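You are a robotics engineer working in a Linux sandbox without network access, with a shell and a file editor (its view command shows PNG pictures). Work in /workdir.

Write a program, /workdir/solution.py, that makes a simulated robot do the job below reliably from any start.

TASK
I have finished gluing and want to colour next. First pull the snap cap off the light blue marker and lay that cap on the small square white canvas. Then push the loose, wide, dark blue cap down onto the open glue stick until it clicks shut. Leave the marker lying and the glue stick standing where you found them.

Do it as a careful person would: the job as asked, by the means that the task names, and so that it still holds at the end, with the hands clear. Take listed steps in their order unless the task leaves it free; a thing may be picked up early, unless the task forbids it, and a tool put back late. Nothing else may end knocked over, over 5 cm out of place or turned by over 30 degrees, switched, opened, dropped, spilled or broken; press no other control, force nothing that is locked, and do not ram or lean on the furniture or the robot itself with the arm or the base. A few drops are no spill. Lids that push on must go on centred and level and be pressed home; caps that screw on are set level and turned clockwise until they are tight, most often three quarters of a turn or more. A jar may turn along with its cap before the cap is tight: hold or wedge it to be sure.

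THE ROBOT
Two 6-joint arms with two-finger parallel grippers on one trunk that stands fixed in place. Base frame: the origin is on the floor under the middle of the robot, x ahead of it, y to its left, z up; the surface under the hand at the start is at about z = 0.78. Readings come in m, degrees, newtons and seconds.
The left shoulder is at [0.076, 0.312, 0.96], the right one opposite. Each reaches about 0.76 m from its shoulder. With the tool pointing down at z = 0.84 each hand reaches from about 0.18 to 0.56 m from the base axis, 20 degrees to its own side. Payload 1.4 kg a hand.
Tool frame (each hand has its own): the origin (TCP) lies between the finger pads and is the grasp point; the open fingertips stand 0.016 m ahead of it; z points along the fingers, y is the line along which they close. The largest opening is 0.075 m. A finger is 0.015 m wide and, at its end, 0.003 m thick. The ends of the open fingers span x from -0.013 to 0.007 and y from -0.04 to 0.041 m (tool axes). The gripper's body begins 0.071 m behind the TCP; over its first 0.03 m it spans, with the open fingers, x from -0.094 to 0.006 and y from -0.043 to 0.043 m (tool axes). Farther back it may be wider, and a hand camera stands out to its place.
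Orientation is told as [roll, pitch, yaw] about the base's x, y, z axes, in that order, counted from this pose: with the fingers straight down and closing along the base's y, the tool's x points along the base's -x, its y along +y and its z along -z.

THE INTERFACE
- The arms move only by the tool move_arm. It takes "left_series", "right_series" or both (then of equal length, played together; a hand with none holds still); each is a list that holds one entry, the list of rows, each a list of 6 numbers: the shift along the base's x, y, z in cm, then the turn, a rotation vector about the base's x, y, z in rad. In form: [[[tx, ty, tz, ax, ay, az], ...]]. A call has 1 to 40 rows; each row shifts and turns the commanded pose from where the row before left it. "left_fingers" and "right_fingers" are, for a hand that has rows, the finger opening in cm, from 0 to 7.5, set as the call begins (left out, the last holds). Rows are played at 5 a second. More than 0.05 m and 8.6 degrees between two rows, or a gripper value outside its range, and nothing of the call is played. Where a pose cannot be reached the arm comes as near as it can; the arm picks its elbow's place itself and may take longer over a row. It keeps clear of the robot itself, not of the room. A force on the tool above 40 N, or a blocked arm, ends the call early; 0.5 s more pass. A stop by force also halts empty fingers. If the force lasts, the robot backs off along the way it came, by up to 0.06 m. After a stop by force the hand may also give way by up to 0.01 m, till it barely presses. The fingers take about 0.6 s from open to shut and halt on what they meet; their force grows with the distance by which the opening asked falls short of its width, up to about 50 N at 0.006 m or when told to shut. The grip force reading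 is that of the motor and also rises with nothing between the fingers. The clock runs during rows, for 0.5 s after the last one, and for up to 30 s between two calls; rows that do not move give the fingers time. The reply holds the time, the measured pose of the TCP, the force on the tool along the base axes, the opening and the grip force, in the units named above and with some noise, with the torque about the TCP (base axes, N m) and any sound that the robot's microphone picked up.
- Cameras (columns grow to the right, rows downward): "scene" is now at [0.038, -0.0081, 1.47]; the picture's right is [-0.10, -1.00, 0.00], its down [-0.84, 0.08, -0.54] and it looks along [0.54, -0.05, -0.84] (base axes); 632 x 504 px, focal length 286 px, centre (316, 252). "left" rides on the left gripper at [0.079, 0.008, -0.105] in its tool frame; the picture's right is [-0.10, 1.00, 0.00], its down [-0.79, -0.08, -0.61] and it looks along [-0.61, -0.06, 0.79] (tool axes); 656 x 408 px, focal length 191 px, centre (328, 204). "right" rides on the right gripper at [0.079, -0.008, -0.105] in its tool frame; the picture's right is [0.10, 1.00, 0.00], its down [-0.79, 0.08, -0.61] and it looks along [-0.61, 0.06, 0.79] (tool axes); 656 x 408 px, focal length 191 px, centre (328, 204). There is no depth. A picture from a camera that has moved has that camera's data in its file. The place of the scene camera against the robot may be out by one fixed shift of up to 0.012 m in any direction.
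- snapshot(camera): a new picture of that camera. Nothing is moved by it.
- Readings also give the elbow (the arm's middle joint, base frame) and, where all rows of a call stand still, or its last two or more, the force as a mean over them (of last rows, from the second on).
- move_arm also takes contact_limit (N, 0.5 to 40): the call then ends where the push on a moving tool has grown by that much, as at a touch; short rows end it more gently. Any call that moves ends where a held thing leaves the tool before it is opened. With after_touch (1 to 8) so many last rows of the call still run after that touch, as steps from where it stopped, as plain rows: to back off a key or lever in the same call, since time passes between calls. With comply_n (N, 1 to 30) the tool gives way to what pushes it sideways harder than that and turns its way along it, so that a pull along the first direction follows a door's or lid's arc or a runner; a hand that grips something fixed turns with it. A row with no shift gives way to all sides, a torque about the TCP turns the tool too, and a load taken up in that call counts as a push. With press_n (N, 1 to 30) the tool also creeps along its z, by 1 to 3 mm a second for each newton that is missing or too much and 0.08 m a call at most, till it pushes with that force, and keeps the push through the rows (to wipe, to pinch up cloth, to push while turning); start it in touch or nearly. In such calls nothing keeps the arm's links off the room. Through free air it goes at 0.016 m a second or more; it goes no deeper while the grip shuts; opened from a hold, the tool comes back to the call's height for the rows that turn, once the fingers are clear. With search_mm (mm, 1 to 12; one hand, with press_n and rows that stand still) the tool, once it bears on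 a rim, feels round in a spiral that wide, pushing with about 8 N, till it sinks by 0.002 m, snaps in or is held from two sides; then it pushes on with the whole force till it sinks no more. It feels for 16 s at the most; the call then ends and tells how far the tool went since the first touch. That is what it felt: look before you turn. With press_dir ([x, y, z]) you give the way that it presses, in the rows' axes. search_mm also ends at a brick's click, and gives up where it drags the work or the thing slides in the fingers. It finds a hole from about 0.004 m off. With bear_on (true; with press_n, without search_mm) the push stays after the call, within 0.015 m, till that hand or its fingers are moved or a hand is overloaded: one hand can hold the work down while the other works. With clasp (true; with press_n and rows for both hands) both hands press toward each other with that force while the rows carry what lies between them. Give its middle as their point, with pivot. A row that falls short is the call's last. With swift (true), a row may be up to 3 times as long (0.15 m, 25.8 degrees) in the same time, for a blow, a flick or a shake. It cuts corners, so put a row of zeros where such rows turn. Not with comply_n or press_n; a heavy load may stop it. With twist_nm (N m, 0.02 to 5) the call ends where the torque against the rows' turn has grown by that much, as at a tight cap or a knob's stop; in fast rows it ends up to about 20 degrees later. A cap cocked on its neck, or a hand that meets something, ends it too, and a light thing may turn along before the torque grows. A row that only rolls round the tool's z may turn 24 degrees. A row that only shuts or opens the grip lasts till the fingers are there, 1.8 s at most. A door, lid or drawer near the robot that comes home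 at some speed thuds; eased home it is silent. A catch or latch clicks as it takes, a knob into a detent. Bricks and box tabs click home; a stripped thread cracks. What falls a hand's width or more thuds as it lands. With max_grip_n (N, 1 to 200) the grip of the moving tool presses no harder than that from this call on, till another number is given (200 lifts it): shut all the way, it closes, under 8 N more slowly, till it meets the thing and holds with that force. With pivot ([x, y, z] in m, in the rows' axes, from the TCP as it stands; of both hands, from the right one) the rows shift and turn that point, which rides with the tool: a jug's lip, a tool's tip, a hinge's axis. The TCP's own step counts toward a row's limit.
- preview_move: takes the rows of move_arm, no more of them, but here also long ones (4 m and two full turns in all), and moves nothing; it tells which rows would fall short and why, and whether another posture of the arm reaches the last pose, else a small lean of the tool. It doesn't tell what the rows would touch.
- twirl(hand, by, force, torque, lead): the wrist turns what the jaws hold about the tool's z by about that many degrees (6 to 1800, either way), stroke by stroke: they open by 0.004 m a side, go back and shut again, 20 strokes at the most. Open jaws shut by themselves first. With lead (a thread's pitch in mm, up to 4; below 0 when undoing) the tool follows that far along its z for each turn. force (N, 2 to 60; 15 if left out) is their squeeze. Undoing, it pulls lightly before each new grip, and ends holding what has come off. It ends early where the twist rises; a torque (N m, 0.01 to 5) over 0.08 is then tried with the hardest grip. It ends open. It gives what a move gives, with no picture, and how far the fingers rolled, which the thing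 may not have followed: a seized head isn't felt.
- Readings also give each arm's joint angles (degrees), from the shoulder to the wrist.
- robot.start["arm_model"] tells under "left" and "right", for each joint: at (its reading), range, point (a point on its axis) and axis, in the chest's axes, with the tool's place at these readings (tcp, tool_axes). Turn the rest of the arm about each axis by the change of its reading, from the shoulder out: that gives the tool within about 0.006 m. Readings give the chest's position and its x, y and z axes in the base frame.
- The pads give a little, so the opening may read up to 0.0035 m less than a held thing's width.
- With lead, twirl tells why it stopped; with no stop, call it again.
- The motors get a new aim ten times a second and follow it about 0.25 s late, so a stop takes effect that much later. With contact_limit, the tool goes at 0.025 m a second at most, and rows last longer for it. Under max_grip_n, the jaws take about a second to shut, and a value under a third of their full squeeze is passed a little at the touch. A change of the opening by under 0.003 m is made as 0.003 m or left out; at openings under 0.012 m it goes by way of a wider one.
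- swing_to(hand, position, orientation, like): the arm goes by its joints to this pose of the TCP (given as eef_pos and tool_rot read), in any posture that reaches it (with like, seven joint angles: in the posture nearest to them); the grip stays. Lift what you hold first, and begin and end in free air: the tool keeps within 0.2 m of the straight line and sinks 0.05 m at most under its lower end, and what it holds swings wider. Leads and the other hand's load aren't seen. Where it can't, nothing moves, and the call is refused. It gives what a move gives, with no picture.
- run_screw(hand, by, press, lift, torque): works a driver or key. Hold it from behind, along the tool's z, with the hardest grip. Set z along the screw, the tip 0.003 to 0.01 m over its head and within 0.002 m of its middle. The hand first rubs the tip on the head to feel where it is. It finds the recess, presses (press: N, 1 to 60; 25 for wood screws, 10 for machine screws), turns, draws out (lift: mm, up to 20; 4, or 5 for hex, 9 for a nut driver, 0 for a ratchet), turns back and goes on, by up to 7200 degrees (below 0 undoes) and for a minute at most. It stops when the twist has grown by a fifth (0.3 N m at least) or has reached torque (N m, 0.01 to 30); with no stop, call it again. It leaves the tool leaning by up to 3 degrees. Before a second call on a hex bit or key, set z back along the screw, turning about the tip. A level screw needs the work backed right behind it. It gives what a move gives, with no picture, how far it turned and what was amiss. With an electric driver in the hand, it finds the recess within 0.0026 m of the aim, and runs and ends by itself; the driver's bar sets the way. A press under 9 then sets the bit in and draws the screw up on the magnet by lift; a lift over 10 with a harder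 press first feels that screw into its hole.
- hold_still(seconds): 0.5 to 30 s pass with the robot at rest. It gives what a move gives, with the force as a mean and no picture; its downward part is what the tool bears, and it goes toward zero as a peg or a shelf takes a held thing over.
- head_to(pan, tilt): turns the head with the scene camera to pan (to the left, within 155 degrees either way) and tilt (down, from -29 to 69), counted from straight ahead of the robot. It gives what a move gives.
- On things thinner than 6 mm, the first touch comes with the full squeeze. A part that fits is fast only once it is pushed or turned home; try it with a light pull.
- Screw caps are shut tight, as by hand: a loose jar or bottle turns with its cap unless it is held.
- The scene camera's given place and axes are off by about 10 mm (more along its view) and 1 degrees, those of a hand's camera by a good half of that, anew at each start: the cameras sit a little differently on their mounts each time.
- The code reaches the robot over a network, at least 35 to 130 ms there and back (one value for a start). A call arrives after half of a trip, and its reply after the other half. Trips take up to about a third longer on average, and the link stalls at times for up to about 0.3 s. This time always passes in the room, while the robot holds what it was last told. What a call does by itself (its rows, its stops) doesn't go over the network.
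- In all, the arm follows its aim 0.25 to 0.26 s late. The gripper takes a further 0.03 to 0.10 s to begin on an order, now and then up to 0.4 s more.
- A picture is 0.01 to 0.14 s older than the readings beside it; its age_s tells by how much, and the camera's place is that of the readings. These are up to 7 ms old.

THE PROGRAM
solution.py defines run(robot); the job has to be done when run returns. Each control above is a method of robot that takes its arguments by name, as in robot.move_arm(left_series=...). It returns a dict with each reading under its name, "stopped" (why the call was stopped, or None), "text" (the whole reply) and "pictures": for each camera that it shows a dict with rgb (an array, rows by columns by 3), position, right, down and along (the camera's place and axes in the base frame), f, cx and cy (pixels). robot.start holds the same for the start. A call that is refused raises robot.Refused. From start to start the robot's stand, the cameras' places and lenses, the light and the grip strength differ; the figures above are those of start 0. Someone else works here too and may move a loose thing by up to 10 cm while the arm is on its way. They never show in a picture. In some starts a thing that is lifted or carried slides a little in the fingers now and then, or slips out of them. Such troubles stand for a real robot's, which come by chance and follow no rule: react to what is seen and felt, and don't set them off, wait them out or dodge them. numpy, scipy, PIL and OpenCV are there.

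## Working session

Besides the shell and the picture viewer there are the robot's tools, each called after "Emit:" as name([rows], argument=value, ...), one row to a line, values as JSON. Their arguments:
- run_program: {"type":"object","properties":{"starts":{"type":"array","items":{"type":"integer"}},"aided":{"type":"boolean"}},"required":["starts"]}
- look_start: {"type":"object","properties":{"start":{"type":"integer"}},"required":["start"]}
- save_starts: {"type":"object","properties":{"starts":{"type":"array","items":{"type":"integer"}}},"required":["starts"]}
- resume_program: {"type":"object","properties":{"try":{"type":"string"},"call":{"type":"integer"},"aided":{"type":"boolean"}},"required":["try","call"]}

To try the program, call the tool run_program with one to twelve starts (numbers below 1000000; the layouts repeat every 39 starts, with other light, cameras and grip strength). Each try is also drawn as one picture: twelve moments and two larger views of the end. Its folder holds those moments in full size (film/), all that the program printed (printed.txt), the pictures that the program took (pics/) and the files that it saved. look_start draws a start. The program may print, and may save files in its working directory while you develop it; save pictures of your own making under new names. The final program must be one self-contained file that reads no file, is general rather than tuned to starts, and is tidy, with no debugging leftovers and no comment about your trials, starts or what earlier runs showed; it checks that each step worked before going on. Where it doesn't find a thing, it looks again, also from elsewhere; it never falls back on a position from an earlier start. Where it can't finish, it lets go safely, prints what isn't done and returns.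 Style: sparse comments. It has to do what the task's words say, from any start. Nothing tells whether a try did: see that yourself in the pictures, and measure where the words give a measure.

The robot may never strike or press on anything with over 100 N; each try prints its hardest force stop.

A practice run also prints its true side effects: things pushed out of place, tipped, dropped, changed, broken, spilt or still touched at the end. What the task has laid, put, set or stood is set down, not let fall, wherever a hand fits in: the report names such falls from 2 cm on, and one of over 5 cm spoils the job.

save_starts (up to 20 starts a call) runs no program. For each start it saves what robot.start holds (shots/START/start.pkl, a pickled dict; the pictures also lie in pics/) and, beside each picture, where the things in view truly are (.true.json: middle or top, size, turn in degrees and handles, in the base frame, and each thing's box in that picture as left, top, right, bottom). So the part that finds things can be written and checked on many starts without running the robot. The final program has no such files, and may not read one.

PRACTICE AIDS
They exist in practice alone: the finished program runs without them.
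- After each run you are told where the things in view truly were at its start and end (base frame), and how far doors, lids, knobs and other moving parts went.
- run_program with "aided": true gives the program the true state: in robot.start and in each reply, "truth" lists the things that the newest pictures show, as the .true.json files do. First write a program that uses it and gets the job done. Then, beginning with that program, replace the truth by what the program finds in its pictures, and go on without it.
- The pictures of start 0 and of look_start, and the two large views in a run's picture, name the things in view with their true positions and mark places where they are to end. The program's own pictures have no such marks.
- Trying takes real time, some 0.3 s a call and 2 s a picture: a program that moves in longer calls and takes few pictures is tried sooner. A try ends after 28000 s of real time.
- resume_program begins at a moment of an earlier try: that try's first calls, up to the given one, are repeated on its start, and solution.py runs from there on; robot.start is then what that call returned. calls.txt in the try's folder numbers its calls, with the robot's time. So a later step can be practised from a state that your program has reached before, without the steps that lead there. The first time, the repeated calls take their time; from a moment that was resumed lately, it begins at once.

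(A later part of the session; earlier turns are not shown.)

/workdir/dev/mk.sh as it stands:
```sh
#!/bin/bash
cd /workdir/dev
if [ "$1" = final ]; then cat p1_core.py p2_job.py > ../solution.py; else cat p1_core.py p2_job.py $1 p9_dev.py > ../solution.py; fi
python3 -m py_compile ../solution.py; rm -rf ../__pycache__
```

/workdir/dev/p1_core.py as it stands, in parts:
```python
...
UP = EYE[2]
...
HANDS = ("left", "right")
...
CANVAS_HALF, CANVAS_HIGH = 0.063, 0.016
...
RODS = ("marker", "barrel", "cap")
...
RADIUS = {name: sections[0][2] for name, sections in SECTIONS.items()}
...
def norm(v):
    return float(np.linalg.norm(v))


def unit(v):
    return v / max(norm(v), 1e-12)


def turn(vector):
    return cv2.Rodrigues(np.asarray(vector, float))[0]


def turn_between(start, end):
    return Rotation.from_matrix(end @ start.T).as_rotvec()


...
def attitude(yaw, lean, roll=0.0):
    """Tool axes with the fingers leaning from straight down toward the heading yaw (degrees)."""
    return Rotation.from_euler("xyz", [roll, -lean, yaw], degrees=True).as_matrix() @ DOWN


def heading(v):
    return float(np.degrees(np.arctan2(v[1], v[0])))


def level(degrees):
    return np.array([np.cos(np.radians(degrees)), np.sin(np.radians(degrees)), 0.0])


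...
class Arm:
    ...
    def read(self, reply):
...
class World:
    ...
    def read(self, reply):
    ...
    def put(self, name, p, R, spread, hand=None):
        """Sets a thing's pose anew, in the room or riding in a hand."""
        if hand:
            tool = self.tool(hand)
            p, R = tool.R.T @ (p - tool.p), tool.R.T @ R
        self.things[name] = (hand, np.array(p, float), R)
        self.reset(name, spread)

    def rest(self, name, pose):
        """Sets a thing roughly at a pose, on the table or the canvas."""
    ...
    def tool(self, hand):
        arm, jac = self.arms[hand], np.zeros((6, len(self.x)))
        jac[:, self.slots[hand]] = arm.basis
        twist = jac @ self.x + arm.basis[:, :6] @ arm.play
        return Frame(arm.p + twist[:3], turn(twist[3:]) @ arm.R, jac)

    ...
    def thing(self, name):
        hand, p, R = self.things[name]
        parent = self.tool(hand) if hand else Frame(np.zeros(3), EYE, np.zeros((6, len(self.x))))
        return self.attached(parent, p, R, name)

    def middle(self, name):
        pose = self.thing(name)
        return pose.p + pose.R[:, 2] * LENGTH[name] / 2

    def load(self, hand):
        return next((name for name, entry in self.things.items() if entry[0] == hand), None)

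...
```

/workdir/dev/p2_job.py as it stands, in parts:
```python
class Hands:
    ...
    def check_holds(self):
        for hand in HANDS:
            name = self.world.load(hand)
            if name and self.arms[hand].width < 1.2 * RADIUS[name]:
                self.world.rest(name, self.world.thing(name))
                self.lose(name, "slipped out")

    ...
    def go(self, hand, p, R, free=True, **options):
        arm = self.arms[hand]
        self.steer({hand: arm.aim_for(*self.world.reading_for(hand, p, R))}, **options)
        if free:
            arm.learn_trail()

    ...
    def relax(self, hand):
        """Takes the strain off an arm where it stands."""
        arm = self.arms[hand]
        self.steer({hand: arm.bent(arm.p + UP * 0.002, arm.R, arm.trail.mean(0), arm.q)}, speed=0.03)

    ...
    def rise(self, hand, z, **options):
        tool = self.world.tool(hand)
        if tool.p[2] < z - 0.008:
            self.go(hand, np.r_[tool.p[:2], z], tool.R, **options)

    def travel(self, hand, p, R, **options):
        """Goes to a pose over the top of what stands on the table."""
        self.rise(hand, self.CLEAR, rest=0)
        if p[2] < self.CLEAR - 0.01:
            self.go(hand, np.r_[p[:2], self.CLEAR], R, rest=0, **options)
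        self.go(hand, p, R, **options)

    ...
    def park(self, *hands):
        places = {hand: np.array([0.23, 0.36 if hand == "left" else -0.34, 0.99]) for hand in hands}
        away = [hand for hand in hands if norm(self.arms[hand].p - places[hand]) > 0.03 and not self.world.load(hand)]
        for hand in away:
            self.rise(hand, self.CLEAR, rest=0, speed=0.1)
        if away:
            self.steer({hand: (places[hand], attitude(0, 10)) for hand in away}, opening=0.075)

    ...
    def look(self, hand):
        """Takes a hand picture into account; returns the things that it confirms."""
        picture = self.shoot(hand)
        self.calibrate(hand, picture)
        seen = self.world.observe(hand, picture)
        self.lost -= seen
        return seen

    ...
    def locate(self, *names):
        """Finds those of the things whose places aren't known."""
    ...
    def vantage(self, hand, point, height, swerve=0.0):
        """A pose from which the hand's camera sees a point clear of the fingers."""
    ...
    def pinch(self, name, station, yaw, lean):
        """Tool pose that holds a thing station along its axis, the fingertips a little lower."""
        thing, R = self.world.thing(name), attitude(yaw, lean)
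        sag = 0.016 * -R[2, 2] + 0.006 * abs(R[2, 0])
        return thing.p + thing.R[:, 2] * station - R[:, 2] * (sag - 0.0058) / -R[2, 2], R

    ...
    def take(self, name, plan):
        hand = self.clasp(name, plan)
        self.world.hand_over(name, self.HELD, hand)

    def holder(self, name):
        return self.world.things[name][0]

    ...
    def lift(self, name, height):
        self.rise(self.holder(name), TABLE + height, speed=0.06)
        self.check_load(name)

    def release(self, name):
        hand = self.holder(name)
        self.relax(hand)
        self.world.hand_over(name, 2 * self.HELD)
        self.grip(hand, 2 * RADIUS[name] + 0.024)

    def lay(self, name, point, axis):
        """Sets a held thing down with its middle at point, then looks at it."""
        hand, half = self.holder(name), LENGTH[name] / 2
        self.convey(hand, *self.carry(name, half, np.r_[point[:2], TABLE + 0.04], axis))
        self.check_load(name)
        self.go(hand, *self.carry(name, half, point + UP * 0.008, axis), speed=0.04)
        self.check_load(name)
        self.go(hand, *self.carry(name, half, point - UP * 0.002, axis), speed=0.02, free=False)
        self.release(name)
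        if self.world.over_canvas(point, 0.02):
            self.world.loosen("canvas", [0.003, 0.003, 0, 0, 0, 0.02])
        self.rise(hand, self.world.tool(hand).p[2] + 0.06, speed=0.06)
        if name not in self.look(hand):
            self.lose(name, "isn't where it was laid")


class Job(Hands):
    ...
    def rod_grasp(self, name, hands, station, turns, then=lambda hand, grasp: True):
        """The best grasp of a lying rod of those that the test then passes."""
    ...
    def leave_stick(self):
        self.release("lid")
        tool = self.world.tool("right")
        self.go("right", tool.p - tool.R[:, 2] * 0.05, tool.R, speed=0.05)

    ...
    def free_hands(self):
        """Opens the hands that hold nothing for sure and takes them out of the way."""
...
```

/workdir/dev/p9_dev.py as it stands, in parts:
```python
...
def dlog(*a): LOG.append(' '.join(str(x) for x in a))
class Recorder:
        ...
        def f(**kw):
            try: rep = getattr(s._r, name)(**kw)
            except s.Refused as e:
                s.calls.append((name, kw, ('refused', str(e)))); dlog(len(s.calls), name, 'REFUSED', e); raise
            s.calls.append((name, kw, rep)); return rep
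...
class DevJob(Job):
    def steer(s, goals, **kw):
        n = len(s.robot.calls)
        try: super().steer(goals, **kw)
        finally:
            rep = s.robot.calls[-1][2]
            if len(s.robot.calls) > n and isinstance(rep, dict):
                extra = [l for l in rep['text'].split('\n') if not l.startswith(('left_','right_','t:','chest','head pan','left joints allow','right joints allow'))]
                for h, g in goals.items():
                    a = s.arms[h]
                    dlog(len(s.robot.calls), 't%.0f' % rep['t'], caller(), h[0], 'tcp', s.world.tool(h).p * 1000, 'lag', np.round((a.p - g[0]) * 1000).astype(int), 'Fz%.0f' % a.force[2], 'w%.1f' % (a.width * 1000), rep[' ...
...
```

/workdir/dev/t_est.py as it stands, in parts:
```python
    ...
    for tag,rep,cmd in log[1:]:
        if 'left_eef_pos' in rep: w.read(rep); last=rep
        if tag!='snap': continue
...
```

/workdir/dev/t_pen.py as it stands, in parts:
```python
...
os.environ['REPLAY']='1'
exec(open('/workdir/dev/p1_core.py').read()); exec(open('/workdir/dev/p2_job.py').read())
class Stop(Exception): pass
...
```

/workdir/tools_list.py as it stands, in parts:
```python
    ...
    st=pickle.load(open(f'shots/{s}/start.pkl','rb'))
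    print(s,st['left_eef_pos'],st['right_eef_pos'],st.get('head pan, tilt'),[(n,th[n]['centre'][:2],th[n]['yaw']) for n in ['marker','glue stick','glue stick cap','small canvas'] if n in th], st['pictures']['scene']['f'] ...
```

```bash
cd /workdir
cp dev/p2_job.py dev/p2_job.v3.py; cp dev/p1_core.py dev/p1_core.v3.py
python3 - <<'E'
import pickle,numpy as np
T={}
for k in range(39):
    st=pickle.load(open(f'/workdir/shots/{k}/start.pkl','rb')); T[k]=[round(float(x),3) for x in list(st['left_eef_pos'])+list(st['right_eef_pos'])+[a/1000 for a in st['head pan, tilt']]]
A=np.array(list(T.values())); D=np.linalg.norm(A[:,None]-A[None],axis=2)+np.eye(39); print(D.min())
open('/workdir/dev/x_starts.py','w').write('\nSTARTS = '+repr(T)+'\n')
p='/workdir/dev/p2_job.py'; s=open(p).read()
s=s.replace('''    def release(self, name):''','''    def release(self, name, play):''').replace("2 * RADIUS[name] + 0.024)","2 * (RADIUS[name] + play))")
s=s.replace("self.release(name)\n","self.release(name, 0.005)\n").replace('self.release("lid")','self.release("lid", 0.012)')
s=s.replace("point - UP * 0.002, axis), speed=0.02","point - UP * 0.001, axis), speed=0.02")
open(p,'w').write(s)
E
cat > dev/x_trouble.py <<'E'

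import traceback
def which(start):
    v = np.r_[start['left_eef_pos'], start['right_eef_pos'], np.array(start['head pan, tilt']) / 1000]
    return min(STARTS, key=lambda k: norm(v - STARTS[k]))
_Job = Job
class Job(_Job):
    """events: (kind, name, tag, nth, *args); fire at the nth steer whose stack holds tag."""
    def __init__(s, robot):
        super().__init__(robot); s.events = [list(e) for e in PLAN.get(which(robot.start), [])]; s.busy = False
    def steer(s, goals, **kw):
        stack = [f.name for f in traceback.extract_stack()]
        for e in list(s.events):
            kind, name, tag = e[:3]
            if s.busy or not all(t in stack for t in tag.split('<')) or name not in s.world.things: continue
            if kind in ('drop', 'slide') and not s.holder(name): continue
            e[3] -= 1
            if e[3] > 0: continue
            s.events.remove(e); s.busy = True; dlog('   ** EVENT', e)
            try: getattr(s, 'ev_' + kind)(name, goals, *e[4:])
            finally: s.busy = False
        super().steer(goals, **kw)
    def ev_drop(s, name, goals, share, stop=False):
        hand = s.holder(name); arm = s.arms[hand]
        if hand in goals and share:
            p, R = goals[hand]
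            s.steer({hand: (arm.aim[0] + share * (p - arm.aim[0]), turn(share * turn_between(arm.aim[1], R)) @ arm.aim[1])})
        z = [[[0] * 6] * 3]
        s.robot.move_arm(**{hand + '_series': z, hand + '_fingers': 100 * arm.width + 0.8})
        s.world.read(s.robot.move_arm(**{hand + '_series': [[[0] * 6] * 6], hand + '_fingers': 0}))
        if stop: s.snap_around(name)
        s.check_holds()
    def snap_around(s, name):
        s.world.rest(name, s.world.thing(name)); s.free_hands(); s.lost.add(name); s.locate(name)
        for h, sw in ((0.2, 0), (0.14, 30), (0.14, -30)):
            s.travel('right', *s.vantage('right', s.world.middle(name), h, sw)); s.look('right')
        raise SystemError('stop')
    def ev_slide(s, name, goals, dx, dz, deg):
        hand, p, R = s.world.things[name]; r = turn([0, np.radians(deg), 0]); c = np.array([0, 0, 0.011])
        s.world.things[name] = (hand, c + r @ (p - c) + [dx / 1000, 0, dz / 1000], r @ R)
    def ev_move(s, name, goals, dx, dy, deg=0, hand='right'):
        w = s.world; old = w.thing(name); d = np.array([dx, dy, 0]) / 1000; back = {h: s.arms[h].aim for h in HANDS}
        width = s.arms[hand].width; s.park(*HANDS)
        if name == 'canvas':
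            u = unit(d); yaw = heading(u); R = attitude(heading(old.p - s.arms[hand].points[0]), 20)
            p = old.p + UP * (CANVAS_HIGH + 0.015); s.travel(hand, p + UP * 0.02, R, opening=0.05); s.look(hand)
            s.go(hand, p - UP * 0.012, R, speed=0.02, free=False); s.go(hand, p + d - UP * 0.012, R, speed=0.05, free=False); s.relax(hand)
            s.rise(hand, s.CLEAR)
        elif name in RODS:
            mid = w.middle(name); axis = level(heading(old.R[:, 2]) + deg)
            s.take(name, lambda: s.rod_grasp(name, [hand], 0.03, [0])); s.lift(name, 0.05); s.lay(name, mid + d, axis)
        else:
            mid = w.middle(name); st = 0.015 if name == 'lid' else 0.055
            lean = 36 if max(mid[0], mid[0] + d[0]) > 0.52 else 25; yaw = heading(mid - s.arms[hand].points[0])
            s.take(name, lambda: (hand, lambda: s.pinch(name, st, yaw, lean), 0.048))
            t = w.tool(hand); s.go(hand, t.p + UP * 0.012, t.R, speed=0.04); s.go(hand, t.p + d + UP * 0.012, t.R, speed=0.06)
            s.go(hand, t.p + d, t.R, speed=0.02, free=False); s.release(name, 0.01); s.rise(hand, s.CLEAR, speed=0.05)
        s.park(hand); w.put(name, old.p, old.R, [0.001, 1e-4, 0.001, 0.002, 0.005, 1e-3] if name in RODS else [0.001, 0.001, 1e-4, 0.002, 0.002, 0.005]); s.lost.discard(name)
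        dlog('   ** MOVED', name)
        for h in HANDS:
            if not w.load(h) and h in goals: s.steer({h: (np.r_[back[h][0][:2], max(back[h][0][2], s.CLEAR)], back[h][1])}, opening=width if h == hand else None)
E
cat > dev/tr.sh <<'E'
#!/bin/bash
# usage: tr.sh 'PLAN dict'
cd /workdir/dev; echo "PLAN = $1" > x_plan.py; cat x_starts.py x_plan.py x_trouble.py > x_all.py; bash mk.sh x_all.py
E
bash dev/tr.sh '{0:[("drop","marker","convey",1,0.6)], 1:[("drop","barrel","convey",1,0.3)], 2:[("drop","cap","convey",1,0.1)], 3:[("drop","lid","bring_lid",3,0.0,True)], 4:[("drop","lid","bring_lid",3,0.6,True)], 5:[("drop","lid","insert",1,0.0,True)], 6:[("drop","marker","convey",1,0.95)], 7:[("drop","lid","bring_lid",3,0.88,True)]}'
```

```text
0.004795831523312747
```

Emit:
run_program(starts=[0,1,2,3,4,5,6,7], aided=true)

```text
start 0: the program ran to its end; ended at 237 s after 149 calls; force stops 0; side effects: none; picture: runs/013_start0/film.png
truly, at the start (base frame, m): marker middle [0.466, 0.25, 0.787], turned -90.0 degrees; glue stick middle [0.46, -0.02, 0.823], turned -90.0 degrees; glue stick cap middle [0.47, -0.1, 0.793], turned -90.0 degrees; small canvas middle [0.34, 0.12, 0.788], turned -90.0 degrees; ink bottle cap middle [0.568, 0.021, 0.829], turned -140.0 degrees; ink bottle middle [0.568, 0.021, 0.806], turned -140.0 degrees; marker cap middle [0.526, 0.25, 0.787], turned -90.0 degrees; burnisher middle [0.618, 0.555, 0.783], turned -3.0 degrees
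truly, at the end (base frame, m): marker middle [0.468, 0.245, 0.787], turned 89.0 degrees; glue stick middle [0.459, -0.021, 0.823], turned -90.0 degrees; marker cap middle [0.341, 0.12, 0.803], turned 0.0 degrees; small canvas middle [0.34, 0.12, 0.788], turned -90.0 degrees; glue stick cap middle [0.459, -0.021, 0.863], turned -81.0 degrees
truly, parts that move: press platen slides from 0 (shut) to 41 (open) mm: 0 at the start, 0 to 0 on the way, 0 at the end; screw handle turns from 0 (shut) to 360 (open) degrees: 0 at the start, 0 to 0 on the way, 0 at the end
Setback: the marker slipped out
Done.

start 1: the program ran to its end; ended at 264 s after 166 calls; force stops 0; side effects: none; picture: runs/013_start1/film.png
truly, at the start (base frame, m): marker middle [0.566, 0.2, 0.787], turned -90.0 degrees; glue stick middle [0.56, -0.07, 0.823], turned -90.0 degrees; small canvas middle [0.44, 0.07, 0.788], turned -90.0 degrees; glue stick cap middle [0.57, -0.15, 0.793], turned -90.0 degrees
truly, at the end (base frame, m): marker middle [0.569, 0.195, 0.788], turned -90.0 degrees; glue stick middle [0.558, -0.07, 0.823], turned -90.0 degrees; marker cap middle [0.441, 0.071, 0.803], turned 179.0 degrees; small canvas middle [0.44, 0.07, 0.788], turned -90.0 degrees; glue stick cap middle [0.558, -0.07, 0.863], turned -81.0 degrees
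truly, parts that move: press platen slides from 0 (shut) to 41 (open) mm: 0 at the start, 0 to 0 on the way, 0 at the end; screw handle turns from 0 (shut) to 360 (open) degrees: 0 at the start, 0 to 0 on the way, 0 at the end
Setback: the barrel slipped out
Done.

start 2: the program ran to its end; ended at 213 s after 133 calls; force stops 0; side effects: none; picture: runs/013_start2/film.png
truly, at the start (base frame, m): marker middle [0.466, 0.2, 0.787], turned -90.0 degrees; glue stick middle [0.46, -0.07, 0.823], turned -90.0 degrees; glue stick cap middle [0.47, -0.15, 0.793], turned -90.0 degrees; small canvas middle [0.34, 0.07, 0.788], turned -90.0 degrees; ink bottle cap middle [0.568, -0.029, 0.829], turned -140.0 degrees; ink bottle middle [0.568, -0.029, 0.806], turned -140.0 degrees; burnisher middle [0.618, 0.505, 0.783], turned -3.0 degrees; marker cap middle [0.526, 0.2, 0.787], turned -90.0 degrees; marker middle [0.663, -0.021, 0.787], turned -73.0 degrees
truly, at the end (base frame, m): marker middle [0.468, 0.199, 0.787], turned -90.0 degrees; glue stick middle [0.461, -0.069, 0.823], turned -90.0 degrees; marker cap middle [0.341, 0.072, 0.803], turned -1.0 degrees; small canvas middle [0.344, 0.071, 0.788], turned -89.0 degrees; glue stick cap middle [0.461, -0.069, 0.863], turned -79.0 degrees
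truly, parts that move: press platen slides from 0 (shut) to 41 (open) mm: 0 at the start, 0 to 0 on the way, 0 at the end; screw handle turns from 0 (shut) to 360 (open) degrees: 0 at the start, 0 to 0 on the way, 0 at the end
Setback: the cap slipped out
Done.

start 3: the program ran to its end; ended at 168 s after 92 calls; force stops 0; side effects: none; picture: runs/013_start3/film.png
truly, at the start (base frame, m): marker middle [0.516, 0.2, 0.787], turned -90.0 degrees; glue stick middle [0.51, -0.07, 0.823], turned -90.0 degrees; small canvas middle [0.39, 0.07, 0.788], turned -90.0 degrees; glue stick cap middle [0.52, -0.15, 0.793], turned -90.0 degrees; ink bottle cap middle [0.618, -0.028, 0.829], turned -140.0 degrees; ink bottle middle [0.618, -0.028, 0.806], turned -140.0 degrees
truly, at the end (base frame, m): marker middle [0.518, 0.193, 0.787], turned -91.0 degrees; glue stick middle [0.51, -0.07, 0.823], turned -90.0 degrees; glue stick cap middle [0.52, -0.15, 0.793], turned -90.0 degrees; ink bottle cap middle [0.618, -0.028, 0.829], turned -140.0 degrees; ink bottle middle [0.618, -0.028, 0.806], turned -140.0 degrees; marker middle [0.713, -0.021, 0.787], turned -73.0 degrees; marker cap middle [0.389, 0.07, 0.803], turned 180.0 degrees; small canvas middle [0.39, 0.07, 0.788], turned -90.0 degrees; marker cap middle [0.77, -0.003, 0.787], turned -73.0 degrees; bear picture card middle [0.855, -0.135, 0.781], its own corners [[0.814, -0.096, 0.782], [0.807, -0.165, 0.781], [0.896, -0.174, 0.781], [0.903, -0.105, 0.782]], 100% lying open; cream card panel middle [0.771, 0.09, 0.781], its own corners [[0.674, 0.102, 0.781], [0.725, 0.003, 0.781], [0.869, 0.078, 0.781], [0.818, 0.176, 0.781]], 100% lying open; dictionary page middle [0.757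, 0.152, 0.781], its own corners [[0.647, 0.215, 0.781], [0.668, 0.061, 0.783], [0.867, 0.09, 0.783], [0.847, 0.242, 0.781]], 100% lying open; press platen middle [0.755, -0.49, 0.859], slid to 0.0 (shut 0.0, open 0.041); screw handle middle [0.755, -0.506, 1.001], turned to 0.0 degrees (shut 0.0, open 360.0)
truly, parts that move: press platen slides from 0 (shut) to 41 (open) mm: 0 at the start, 0 to 0 on the way, 0 at the end; screw handle turns from 0 (shut) to 360 (open) degrees: 0 at the start, 0 to 0 on the way, 0 at the end
 1000, 'lag', np.round((a.p - g[0]) * 1000).astype(int), 'Fz%.0f' % a.force[2], 'w%.1f' % (a.width * 1000), rep['stopped'] or '', *extra)
                                       ~~~^^^^^
KeyError: 't'

start 4: the program ran to its end; ended at 156 s after 92 calls; force stops 0; side effects: none; picture: runs/013_start4/film.png
truly, at the start (base frame, m): marker middle [0.466, 0.25, 0.787], turned -90.0 degrees; glue stick middle [0.46, -0.02, 0.823], turned -90.0 degrees; glue stick cap middle [0.47, -0.1, 0.793], turned -90.0 degrees; small canvas middle [0.34, 0.12, 0.788], turned -90.0 degrees; ink bottle cap middle [0.568, 0.021, 0.829], turned -140.0 degrees; ink bottle middle [0.568, 0.021, 0.806], turned -140.0 degrees; marker cap middle [0.526, 0.25, 0.787], turned -90.0 degrees; burnisher middle [0.618, 0.555, 0.783], turned -3.0 degrees
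truly, at the end (base frame, m): marker middle [0.468, 0.247, 0.787], turned -91.0 degrees; glue stick middle [0.46, -0.02, 0.823], turned -90.0 degrees; ink bottle cap middle [0.568, 0.021, 0.829], turned -140.0 degrees; ink bottle middle [0.568, 0.021, 0.806], turned -140.0 degrees; glue stick cap middle [0.564, -0.014, 0.793], turned -87.0 degrees; marker middle [0.663, 0.029, 0.787], turned -73.0 degrees; marker cap middle [0.72, 0.047, 0.787], turned -73.0 degrees; marker cap middle [0.341, 0.12, 0.803], turned 178.0 degrees; small canvas middle [0.34, 0.12, 0.788], turned -90.0 degrees; cream card panel middle [0.721, 0.14, 0.781], its own corners [[0.624, 0.152, 0.781], [0.675, 0.053, 0.781], [0.819, 0.128, 0.781], [0.768, 0.226, 0.781]], 100% lying open; dictionary page middle [0.707, 0.202, 0.781], its own corners [[0.597, 0.265, 0.781], [0.618, 0.111, 0.783], [0.817, 0.14, 0.783], [0.797, 0.292, 0.781]], 100% lying open; bear picture card middle [0.805, -0.085, 0.781], its own corners [[0.764, -0.046, 0.782], [0.757, -0.115, 0.781], [0.846, -0.125, 0.781], [0.853, -0.055, 0.782]], 100% lying open; white journal card middle [0.681, 0.309, 0.781], its own corners [[0.582, 0.383, 0.781], [0.576, 0.244, 0.781], [0.779, 0.235, 0.781], [0.785, 0.374, 0.781]], 100% lying open; mixing dish middle [0.935, -0.05, 0.793], turned -90.0 degrees
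truly, parts that move: press platen slides from 0 (shut) to 41 (open) mm: 0 at the start, 0 to 0 on the way, 0 at the end; screw handle turns from 0 (shut) to 360 (open) degrees: 0 at the start, 0 to 0 on the way, 0 at the end
 1000, 'lag', np.round((a.p - g[0]) * 1000).astype(int), 'Fz%.0f' % a.force[2], 'w%.1f' % (a.width * 1000), rep['stopped'] or '', *extra)
                                       ~~~^^^^^
KeyError: 't'

start 5: the program ran to its end; ended at 187 s after 102 calls; force stops 0; side effects: none; picture: runs/013_start5/film.png
truly, at the start (base frame, m): marker middle [0.566, 0.2, 0.787], turned -90.0 degrees; glue stick middle [0.56, -0.07, 0.823], turned -90.0 degrees; small canvas middle [0.44, 0.07, 0.788], turned -90.0 degrees; glue stick cap middle [0.57, -0.15, 0.793], turned -90.0 degrees; ink bottle cap middle [0.668, -0.029, 0.829], turned -140.0 degrees; ink bottle middle [0.668, -0.029, 0.806], turned -140.0 degrees
truly, at the end (base frame, m): marker middle [0.568, 0.197, 0.787], turned -91.0 degrees; glue stick middle [0.56, -0.07, 0.823], turned -90.0 degrees; glue stick cap middle [0.56, -0.07, 0.864], turned -79.0 degrees; ink bottle cap middle [0.668, -0.029, 0.829], turned -140.0 degrees; ink bottle middle [0.668, -0.029, 0.806], turned -140.0 degrees; marker cap middle [0.44, 0.07, 0.803], turned 179.0 degrees; small canvas middle [0.44, 0.07, 0.788], turned -90.0 degrees; marker middle [0.763, -0.021, 0.787], turned -73.0 degrees; marker cap middle [0.82, -0.003, 0.787], turned -73.0 degrees; cream card panel middle [0.821, 0.09, 0.781], its own corners [[0.724, 0.102, 0.781], [0.775, 0.003, 0.781], [0.919, 0.077, 0.781], [0.868, 0.176, 0.781]], 100% lying open; dictionary page middle [0.807, 0.152, 0.781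], its own corners [[0.697, 0.215, 0.781], [0.718, 0.061, 0.783], [0.917, 0.09, 0.783], [0.897, 0.242, 0.781]], 100% lying open; bear picture card middle [0.905, -0.135, 0.781], its own corners [[0.864, -0.096, 0.782], [0.857, -0.165, 0.781], [0.946, -0.175, 0.781], [0.953, -0.105, 0.782]], 100% lying open; white journal card middle [0.781, 0.259, 0.781], its own corners [[0.682, 0.333, 0.781], [0.676, 0.194, 0.781], [0.879, 0.185, 0.781], [0.885, 0.324, 0.781]], 100% lying open
truly, parts that move: press platen slides from 0 (shut) to 41 (open) mm: 0 at the start, 0 to 0 on the way, 0 at the end; screw handle turns from 0 (shut) to 360 (open) degrees: 0 at the start, 0 to 0 on the way, 0 at the end
 1000, 'lag', np.round((a.p - g[0]) * 1000).astype(int), 'Fz%.0f' % a.force[2], 'w%.1f' % (a.width * 1000), rep['stopped'] or '', *extra)
                                       ~~~^^^^^
KeyError: 't'

start 6: the program ran to its end; ended at 229 s after 142 calls; force stops 0; side effects: none; picture: runs/013_start6/film.png
truly, at the start (base frame, m): marker middle [0.466, 0.2, 0.787], turned -90.0 degrees; glue stick middle [0.46, -0.07, 0.823], turned -90.0 degrees; glue stick cap middle [0.47, -0.15, 0.793], turned -90.0 degrees; small canvas middle [0.34, 0.07, 0.788], turned -90.0 degrees; ink bottle cap middle [0.568, -0.029, 0.829], turned -140.0 degrees; ink bottle middle [0.568, -0.029, 0.806], turned -140.0 degrees; burnisher middle [0.618, 0.505, 0.783], turned -3.0 degrees; marker cap middle [0.526, 0.2, 0.787], turned -90.0 degrees
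truly, at the end (base frame, m): marker middle [0.468, 0.195, 0.787], turned -91.0 degrees; glue stick middle [0.459, -0.07, 0.823], turned -90.0 degrees; marker cap middle [0.34, 0.07, 0.803], turned 179.0 degrees; small canvas middle [0.34, 0.07, 0.788], turned -90.0 degrees; glue stick cap middle [0.459, -0.07, 0.863], turned -80.0 degrees
truly, parts that move: press platen slides from 0 (shut) to 41 (open) mm: 0 at the start, 0 to 0 on the way, 0 at the end; screw handle turns from 0 (shut) to 360 (open) degrees: 0 at the start, 0 to 0 on the way, 0 at the end
Setback: the marker slipped out
Done.

start 7: the program ran to its end; ended at 176 s after 104 calls; force stops 0; side effects: none; picture: runs/013_start7/film.png
truly, at the start (base frame, m): marker middle [0.516, 0.2, 0.787], turned -90.0 degrees; glue stick middle [0.51, -0.07, 0.823], turned -90.0 degrees; glue stick cap middle [0.52, -0.15, 0.793], turned -90.0 degrees; small canvas middle [0.39, 0.07, 0.788], turned -90.0 degrees; ink bottle cap middle [0.618, -0.029, 0.829], turned -140.0 degrees; ink bottle middle [0.618, -0.029, 0.806], turned -140.0 degrees
truly, at the end (base frame, m): marker middle [0.518, 0.198, 0.787], turned -91.0 degrees; glue stick middle [0.51, -0.07, 0.823], turned -90.0 degrees; glue stick cap middle [0.537, -0.077, 0.793], turned 143.0 degrees; ink bottle cap middle [0.618, -0.029, 0.829], turned -140.0 degrees; ink bottle middle [0.618, -0.029, 0.806], turned -140.0 degrees; marker middle [0.713, -0.021, 0.787], turned -73.0 degrees; marker cap middle [0.391, 0.071, 0.803], turned 177.0 degrees; small canvas middle [0.39, 0.07, 0.788], turned -90.0 degrees; marker cap middle [0.77, -0.003, 0.787], turned -73.0 degrees; cream card panel middle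 [0.771, 0.09, 0.781], its own corners [[0.674, 0.102, 0.781], [0.725, 0.003, 0.781], [0.869, 0.078, 0.781], [0.818, 0.176, 0.781]], 100% lying open; dictionary page middle [0.757, 0.152, 0.781], its own corners [[0.647, 0.215, 0.781], [0.668, 0.061, 0.783], [0.867, 0.09, 0.783], [0.847, 0.242, 0.781]], 100% lying open; bear picture card middle [0.855, -0.135, 0.781], its own corners [[0.814, -0.096, 0.782], [0.807, -0.165, 0.781], [0.896, -0.175, 0.781], [0.903, -0.105, 0.782]], 100% lying open; white journal card middle [0.731, 0.259, 0.781], its own corners [[0.632, 0.333, 0.781], [0.626, 0.194, 0.781], [0.829, 0.185, 0.781], [0.835, 0.324, 0.781]], 100% lying open
truly, parts that move: press platen slides from 0 (shut) to 41 (open) mm: 0 at the start, 0 to 0 on the way, 0 at the end; screw handle turns from 0 (shut) to 360 (open) degrees: 0 at the start, 0 to 0 on the way, 0 at the end
 1000, 'lag', np.round((a.p - g[0]) * 1000).astype(int), 'Fz%.0f' % a.force[2], 'w%.1f' % (a.width * 1000), rep['stopped'] or '', *extra)
                                       ~~~^^^^^
KeyError: 't'
```

```bash
cd /workdir; sed -i "s/if len(s.robot.calls) > n and isinstance(rep, dict):/if len(s.robot.calls) > n and isinstance(rep, dict) and 't' in rep and s.robot.calls[-1][0] == 'move_arm':/" dev/p9_dev.py
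for s in 3 4 5 7; do grep -A40 EVENT runs/013_start$s/log.txt | grep -E "EVENT|look|truth|SETB|scene" | cut -c1-150; done; python3 - <<'E'
from PIL import Image
import glob
o=Image.new('RGB',(1320,1200))
for r,s in enumerate((3,4,5,7)):
    for c,f in enumerate(sorted(glob.glob(f'/workdir/runs/013_start{s}/ov/*.jpg'))[-3:]):
        o.paste(Image.open(f).crop((436,400,876,700)),(c*440,r*300))
o.save('/workdir/view/a.png')
E
```

```text
   ** EVENT ['drop', 'lid', 'bring_lid', 0, 0.0, True]
82 scene
      truth glue stick cap[0.52, -0.15, 0.793]t0y-90.0
84 look r canvas,cap,lid,stick dtool [-0.4  0.4  0.3] 0.1 lid[ 522.0 -145.3  792.2] cap[389.4  67.2 807.3]
86 look r barrel,canvas,cap,lid,stick dtool [ 0.0 -1.5 -0.4] 0.3 lid[ 522.1 -146.9  792.3] cap[389.5  69.9 803.8]
89 look r lid,stick dtool [-1.3  1.1 -0.8] 0.3
   ** EVENT ['drop', 'lid', 'bring_lid', 0, 0.6, True]
82 scene
84 look r barrel,canvas,lid,stick dtool [-1.3  0.2  0.6] 0.2 lid[570.6  -8.9 792.2]
      truth glue stick cap[0.564, -0.014, 0.793]t0y-87.0
86 look r canvas,cap,lid,stick dtool [-0.4 -0.2 -0.5] 0.1
89 look r lid,stick dtool [-1.4  0.1 -0.7] 0.2
   ** EVENT ['drop', 'lid', 'insert', 0, 0.0, True]
93 scene
      truth glue stick cap[0.56, -0.07, 0.864]t0y-79.0
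95 look r barrel,canvas,stick dtool [-1.0  0.2  1.2] 0.2
97 look r barrel,canvas,cap,stick dtool [-0.5 -0.6  0.4] 0.2
99 look r stick dtool [-0.1  0.6  0.2] 0.1
   ** EVENT ['drop', 'lid', 'bring_lid', 0, 0.88, True]
84 scene
86 scene
88 scene
96 look r barrel,canvas,cap,stick dtool [-0.8  0.4 -0.8] 0.1
      truth glue stick cap[0.537, -0.077, 0.793]t90y143.0
98 look r canvas,cap,lid,stick dtool [-0.8 -0.2  0.1] 0.2 lid[540.9 -73.8 792.3]
101 look r stick dtool [-0.5  0.5 -0.5] 0.1
```

View /workdir/view/a.png

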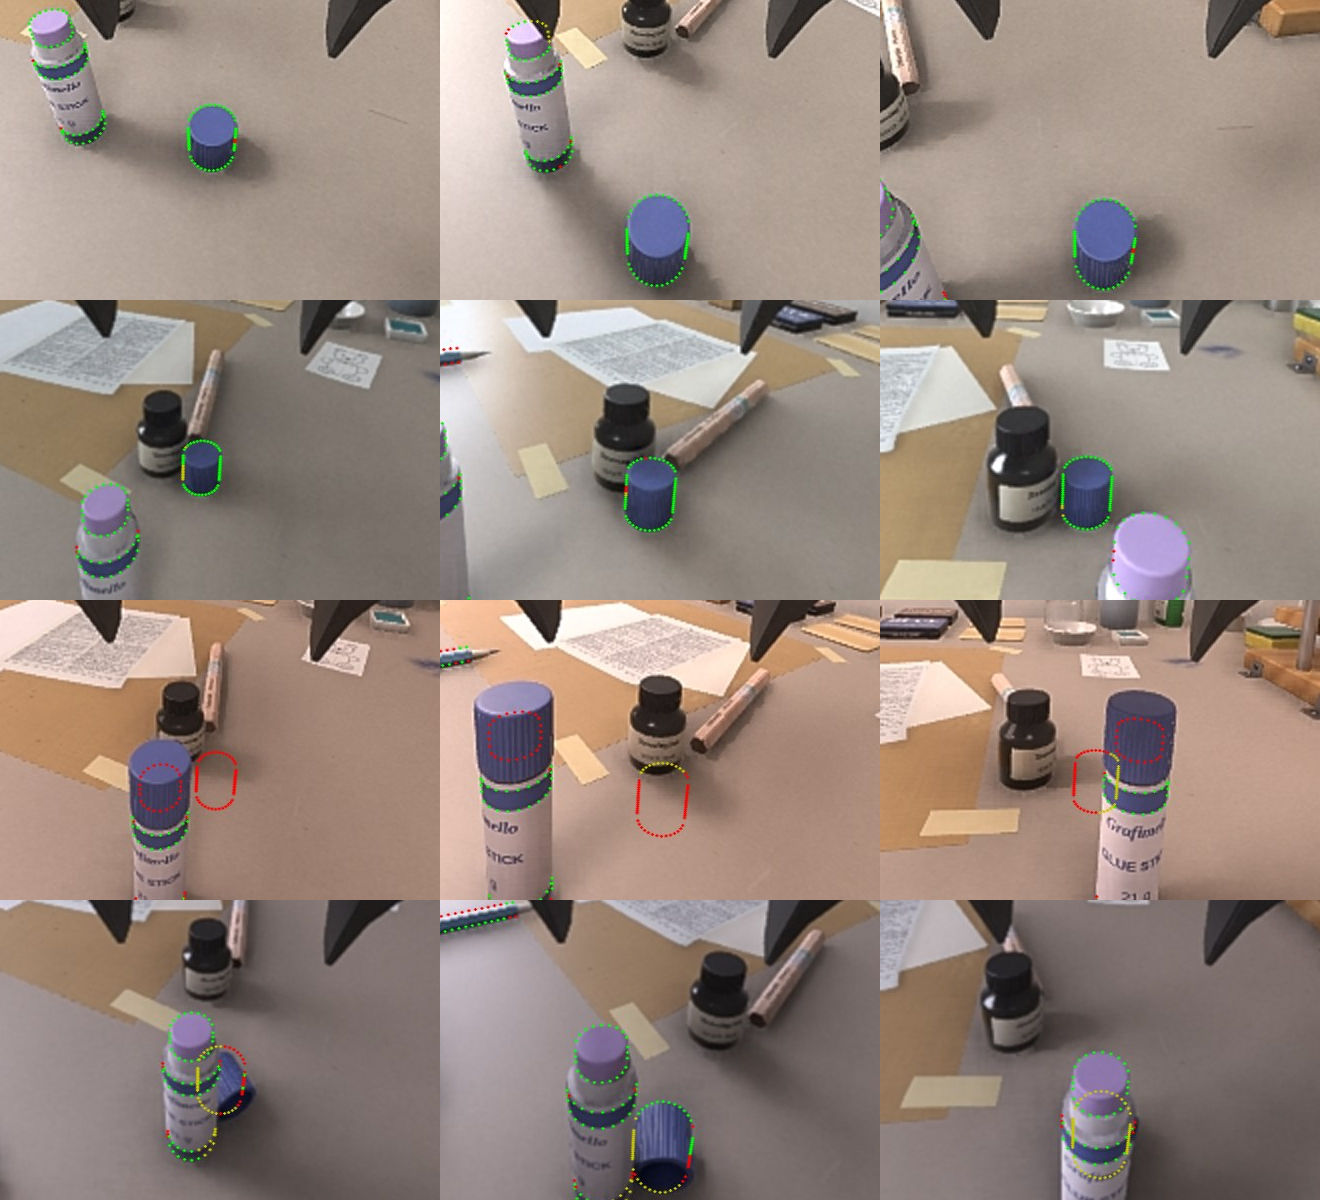

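```bash
cd /workdir; ls -la . dev; wc -l dev/p1_core.py dev/p2_job.py; cat dev/mk.sh
```

```text
.:
total 116
drwxr-xr-x  8 agent agent  4096 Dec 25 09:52 .
drwxr-xr-x 22 root  root   4096 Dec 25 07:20 ..
drwxr-xr-x  2 agent agent  4096 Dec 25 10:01 dev
drwxr-xr-x  2 agent agent  4096 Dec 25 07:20 pics
drwxr-xr-x 56 agent agent  4096 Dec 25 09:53 runs
drwxr-xr-x 41 agent agent  4096 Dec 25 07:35 shots
-rw-r--r--  1 agent agent 74462 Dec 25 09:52 solution.py
drwxr-xr-x  3 agent agent  4096 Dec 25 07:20 start0
-rw-r--r--  1 agent agent   622 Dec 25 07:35 tools_list.py
drwxr-xr-x  2 agent agent  4096 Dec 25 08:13 view

dev:
total 796
drwxr-xr-x 2 agent agent   4096 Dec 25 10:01 .
drwxr-xr-x 8 agent agent   4096 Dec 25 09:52 ..
-rw-r--r-- 1 agent agent   1779 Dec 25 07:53 an.py
-rw-r--r-- 1 agent agent   2074 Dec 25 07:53 an2.py
-rw-r--r-- 1 agent agent   1280 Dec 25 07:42 bot0.py
-rw-r--r-- 1 agent agent    476 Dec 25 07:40 crop.py
-rw-r--r-- 1 agent agent   1061 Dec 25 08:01 draw.py
-rw-r--r-- 1 agent agent   2453 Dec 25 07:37 exp1.py
-rw-r--r-- 1 agent agent   1472 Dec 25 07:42 exp2.py
-rw-r--r-- 1 agent agent 431647 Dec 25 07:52 gt.pkl
-rw-r--r-- 1 agent agent   3540 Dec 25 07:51 gt.py
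-rw-r--r-- 1 agent agent   2098 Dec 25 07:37 lib0.py
-rwxr-xr-x 1 agent agent    221 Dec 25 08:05 mk.sh
-rw-r--r-- 1 agent agent    415 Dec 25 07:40 mont.py
-rw-r--r-- 1 agent agent    624 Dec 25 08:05 ov.py
-rw-r--r-- 1 agent agent  35268 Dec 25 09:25 p1_core.py
-rw-r--r-- 1 agent agent  29107 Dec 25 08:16 p1_core.v1.py
-rw-r--r-- 1 agent agent  34074 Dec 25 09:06 p1_core.v2.py
-rw-r--r-- 1 agent agent  35268 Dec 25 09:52 p1_core.v3.py
-rw-r--r-- 1 agent agent  27835 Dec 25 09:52 p2_job.py
-rw-r--r-- 1 agent agent  10368 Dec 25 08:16 p2_job.v1.py
-rw-r--r-- 1 agent agent  18099 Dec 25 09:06 p2_job.v2.py
-rw-r--r-- 1 agent agent  27814 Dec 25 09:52 p2_job.v3.py
-rw-r--r-- 1 agent agent   4645 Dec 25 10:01 p9_dev.py
-rw-r--r-- 1 agent agent    818 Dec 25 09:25 sum.py
-rw-r--r-- 1 agent agent    753 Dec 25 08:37 t_drift.py
-rw-r--r-- 1 agent agent   2154 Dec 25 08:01 t_est.py
-rw-r--r-- 1 agent agent    913 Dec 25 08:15 t_fric.py
-rw-r--r-- 1 agent agent   1563 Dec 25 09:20 t_pen.py
-rw-r--r-- 1 agent agent    672 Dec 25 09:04 t_reach.py
-rw-r--r-- 1 agent agent   2191 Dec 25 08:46 t_shape.py
-rw-r--r-- 1 agent agent   1178 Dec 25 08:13 t_stiff.py
-rw-r--r-- 1 agent agent   1561 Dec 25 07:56 tips.py
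-rw-r--r-- 1 agent agent    157 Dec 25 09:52 tr.sh
-rw-r--r-- 1 agent agent    824 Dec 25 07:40 truepose.py
-rw-r--r-- 1 agent agent   5419 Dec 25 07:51 vis0.py
-rw-r--r-- 1 agent agent   6768 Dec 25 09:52 x_all.py
-rw-r--r-- 1 agent agent   1451 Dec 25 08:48 x_fine.py
-rw-r--r-- 1 agent agent   3001 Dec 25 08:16 x_glue.py
-rw-r--r-- 1 agent agent    328 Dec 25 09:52 x_plan.py
-rw-r--r-- 1 agent agent   2449 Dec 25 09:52 x_starts.py
-rw-r--r-- 1 agent agent   3991 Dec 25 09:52 x_trouble.py
  682 dev/p1_core.py
  596 dev/p2_job.py
 1278 total
#!/bin/bash
cd /workdir/dev
if [ "$1" = final ]; then cat p1_core.py p2_job.py > ../solution.py; else cat p1_core.py p2_job.py $1 p9_dev.py > ../solution.py; fi
python3 -m py_compile ../solution.py; rm -rf ../__pycache__
```

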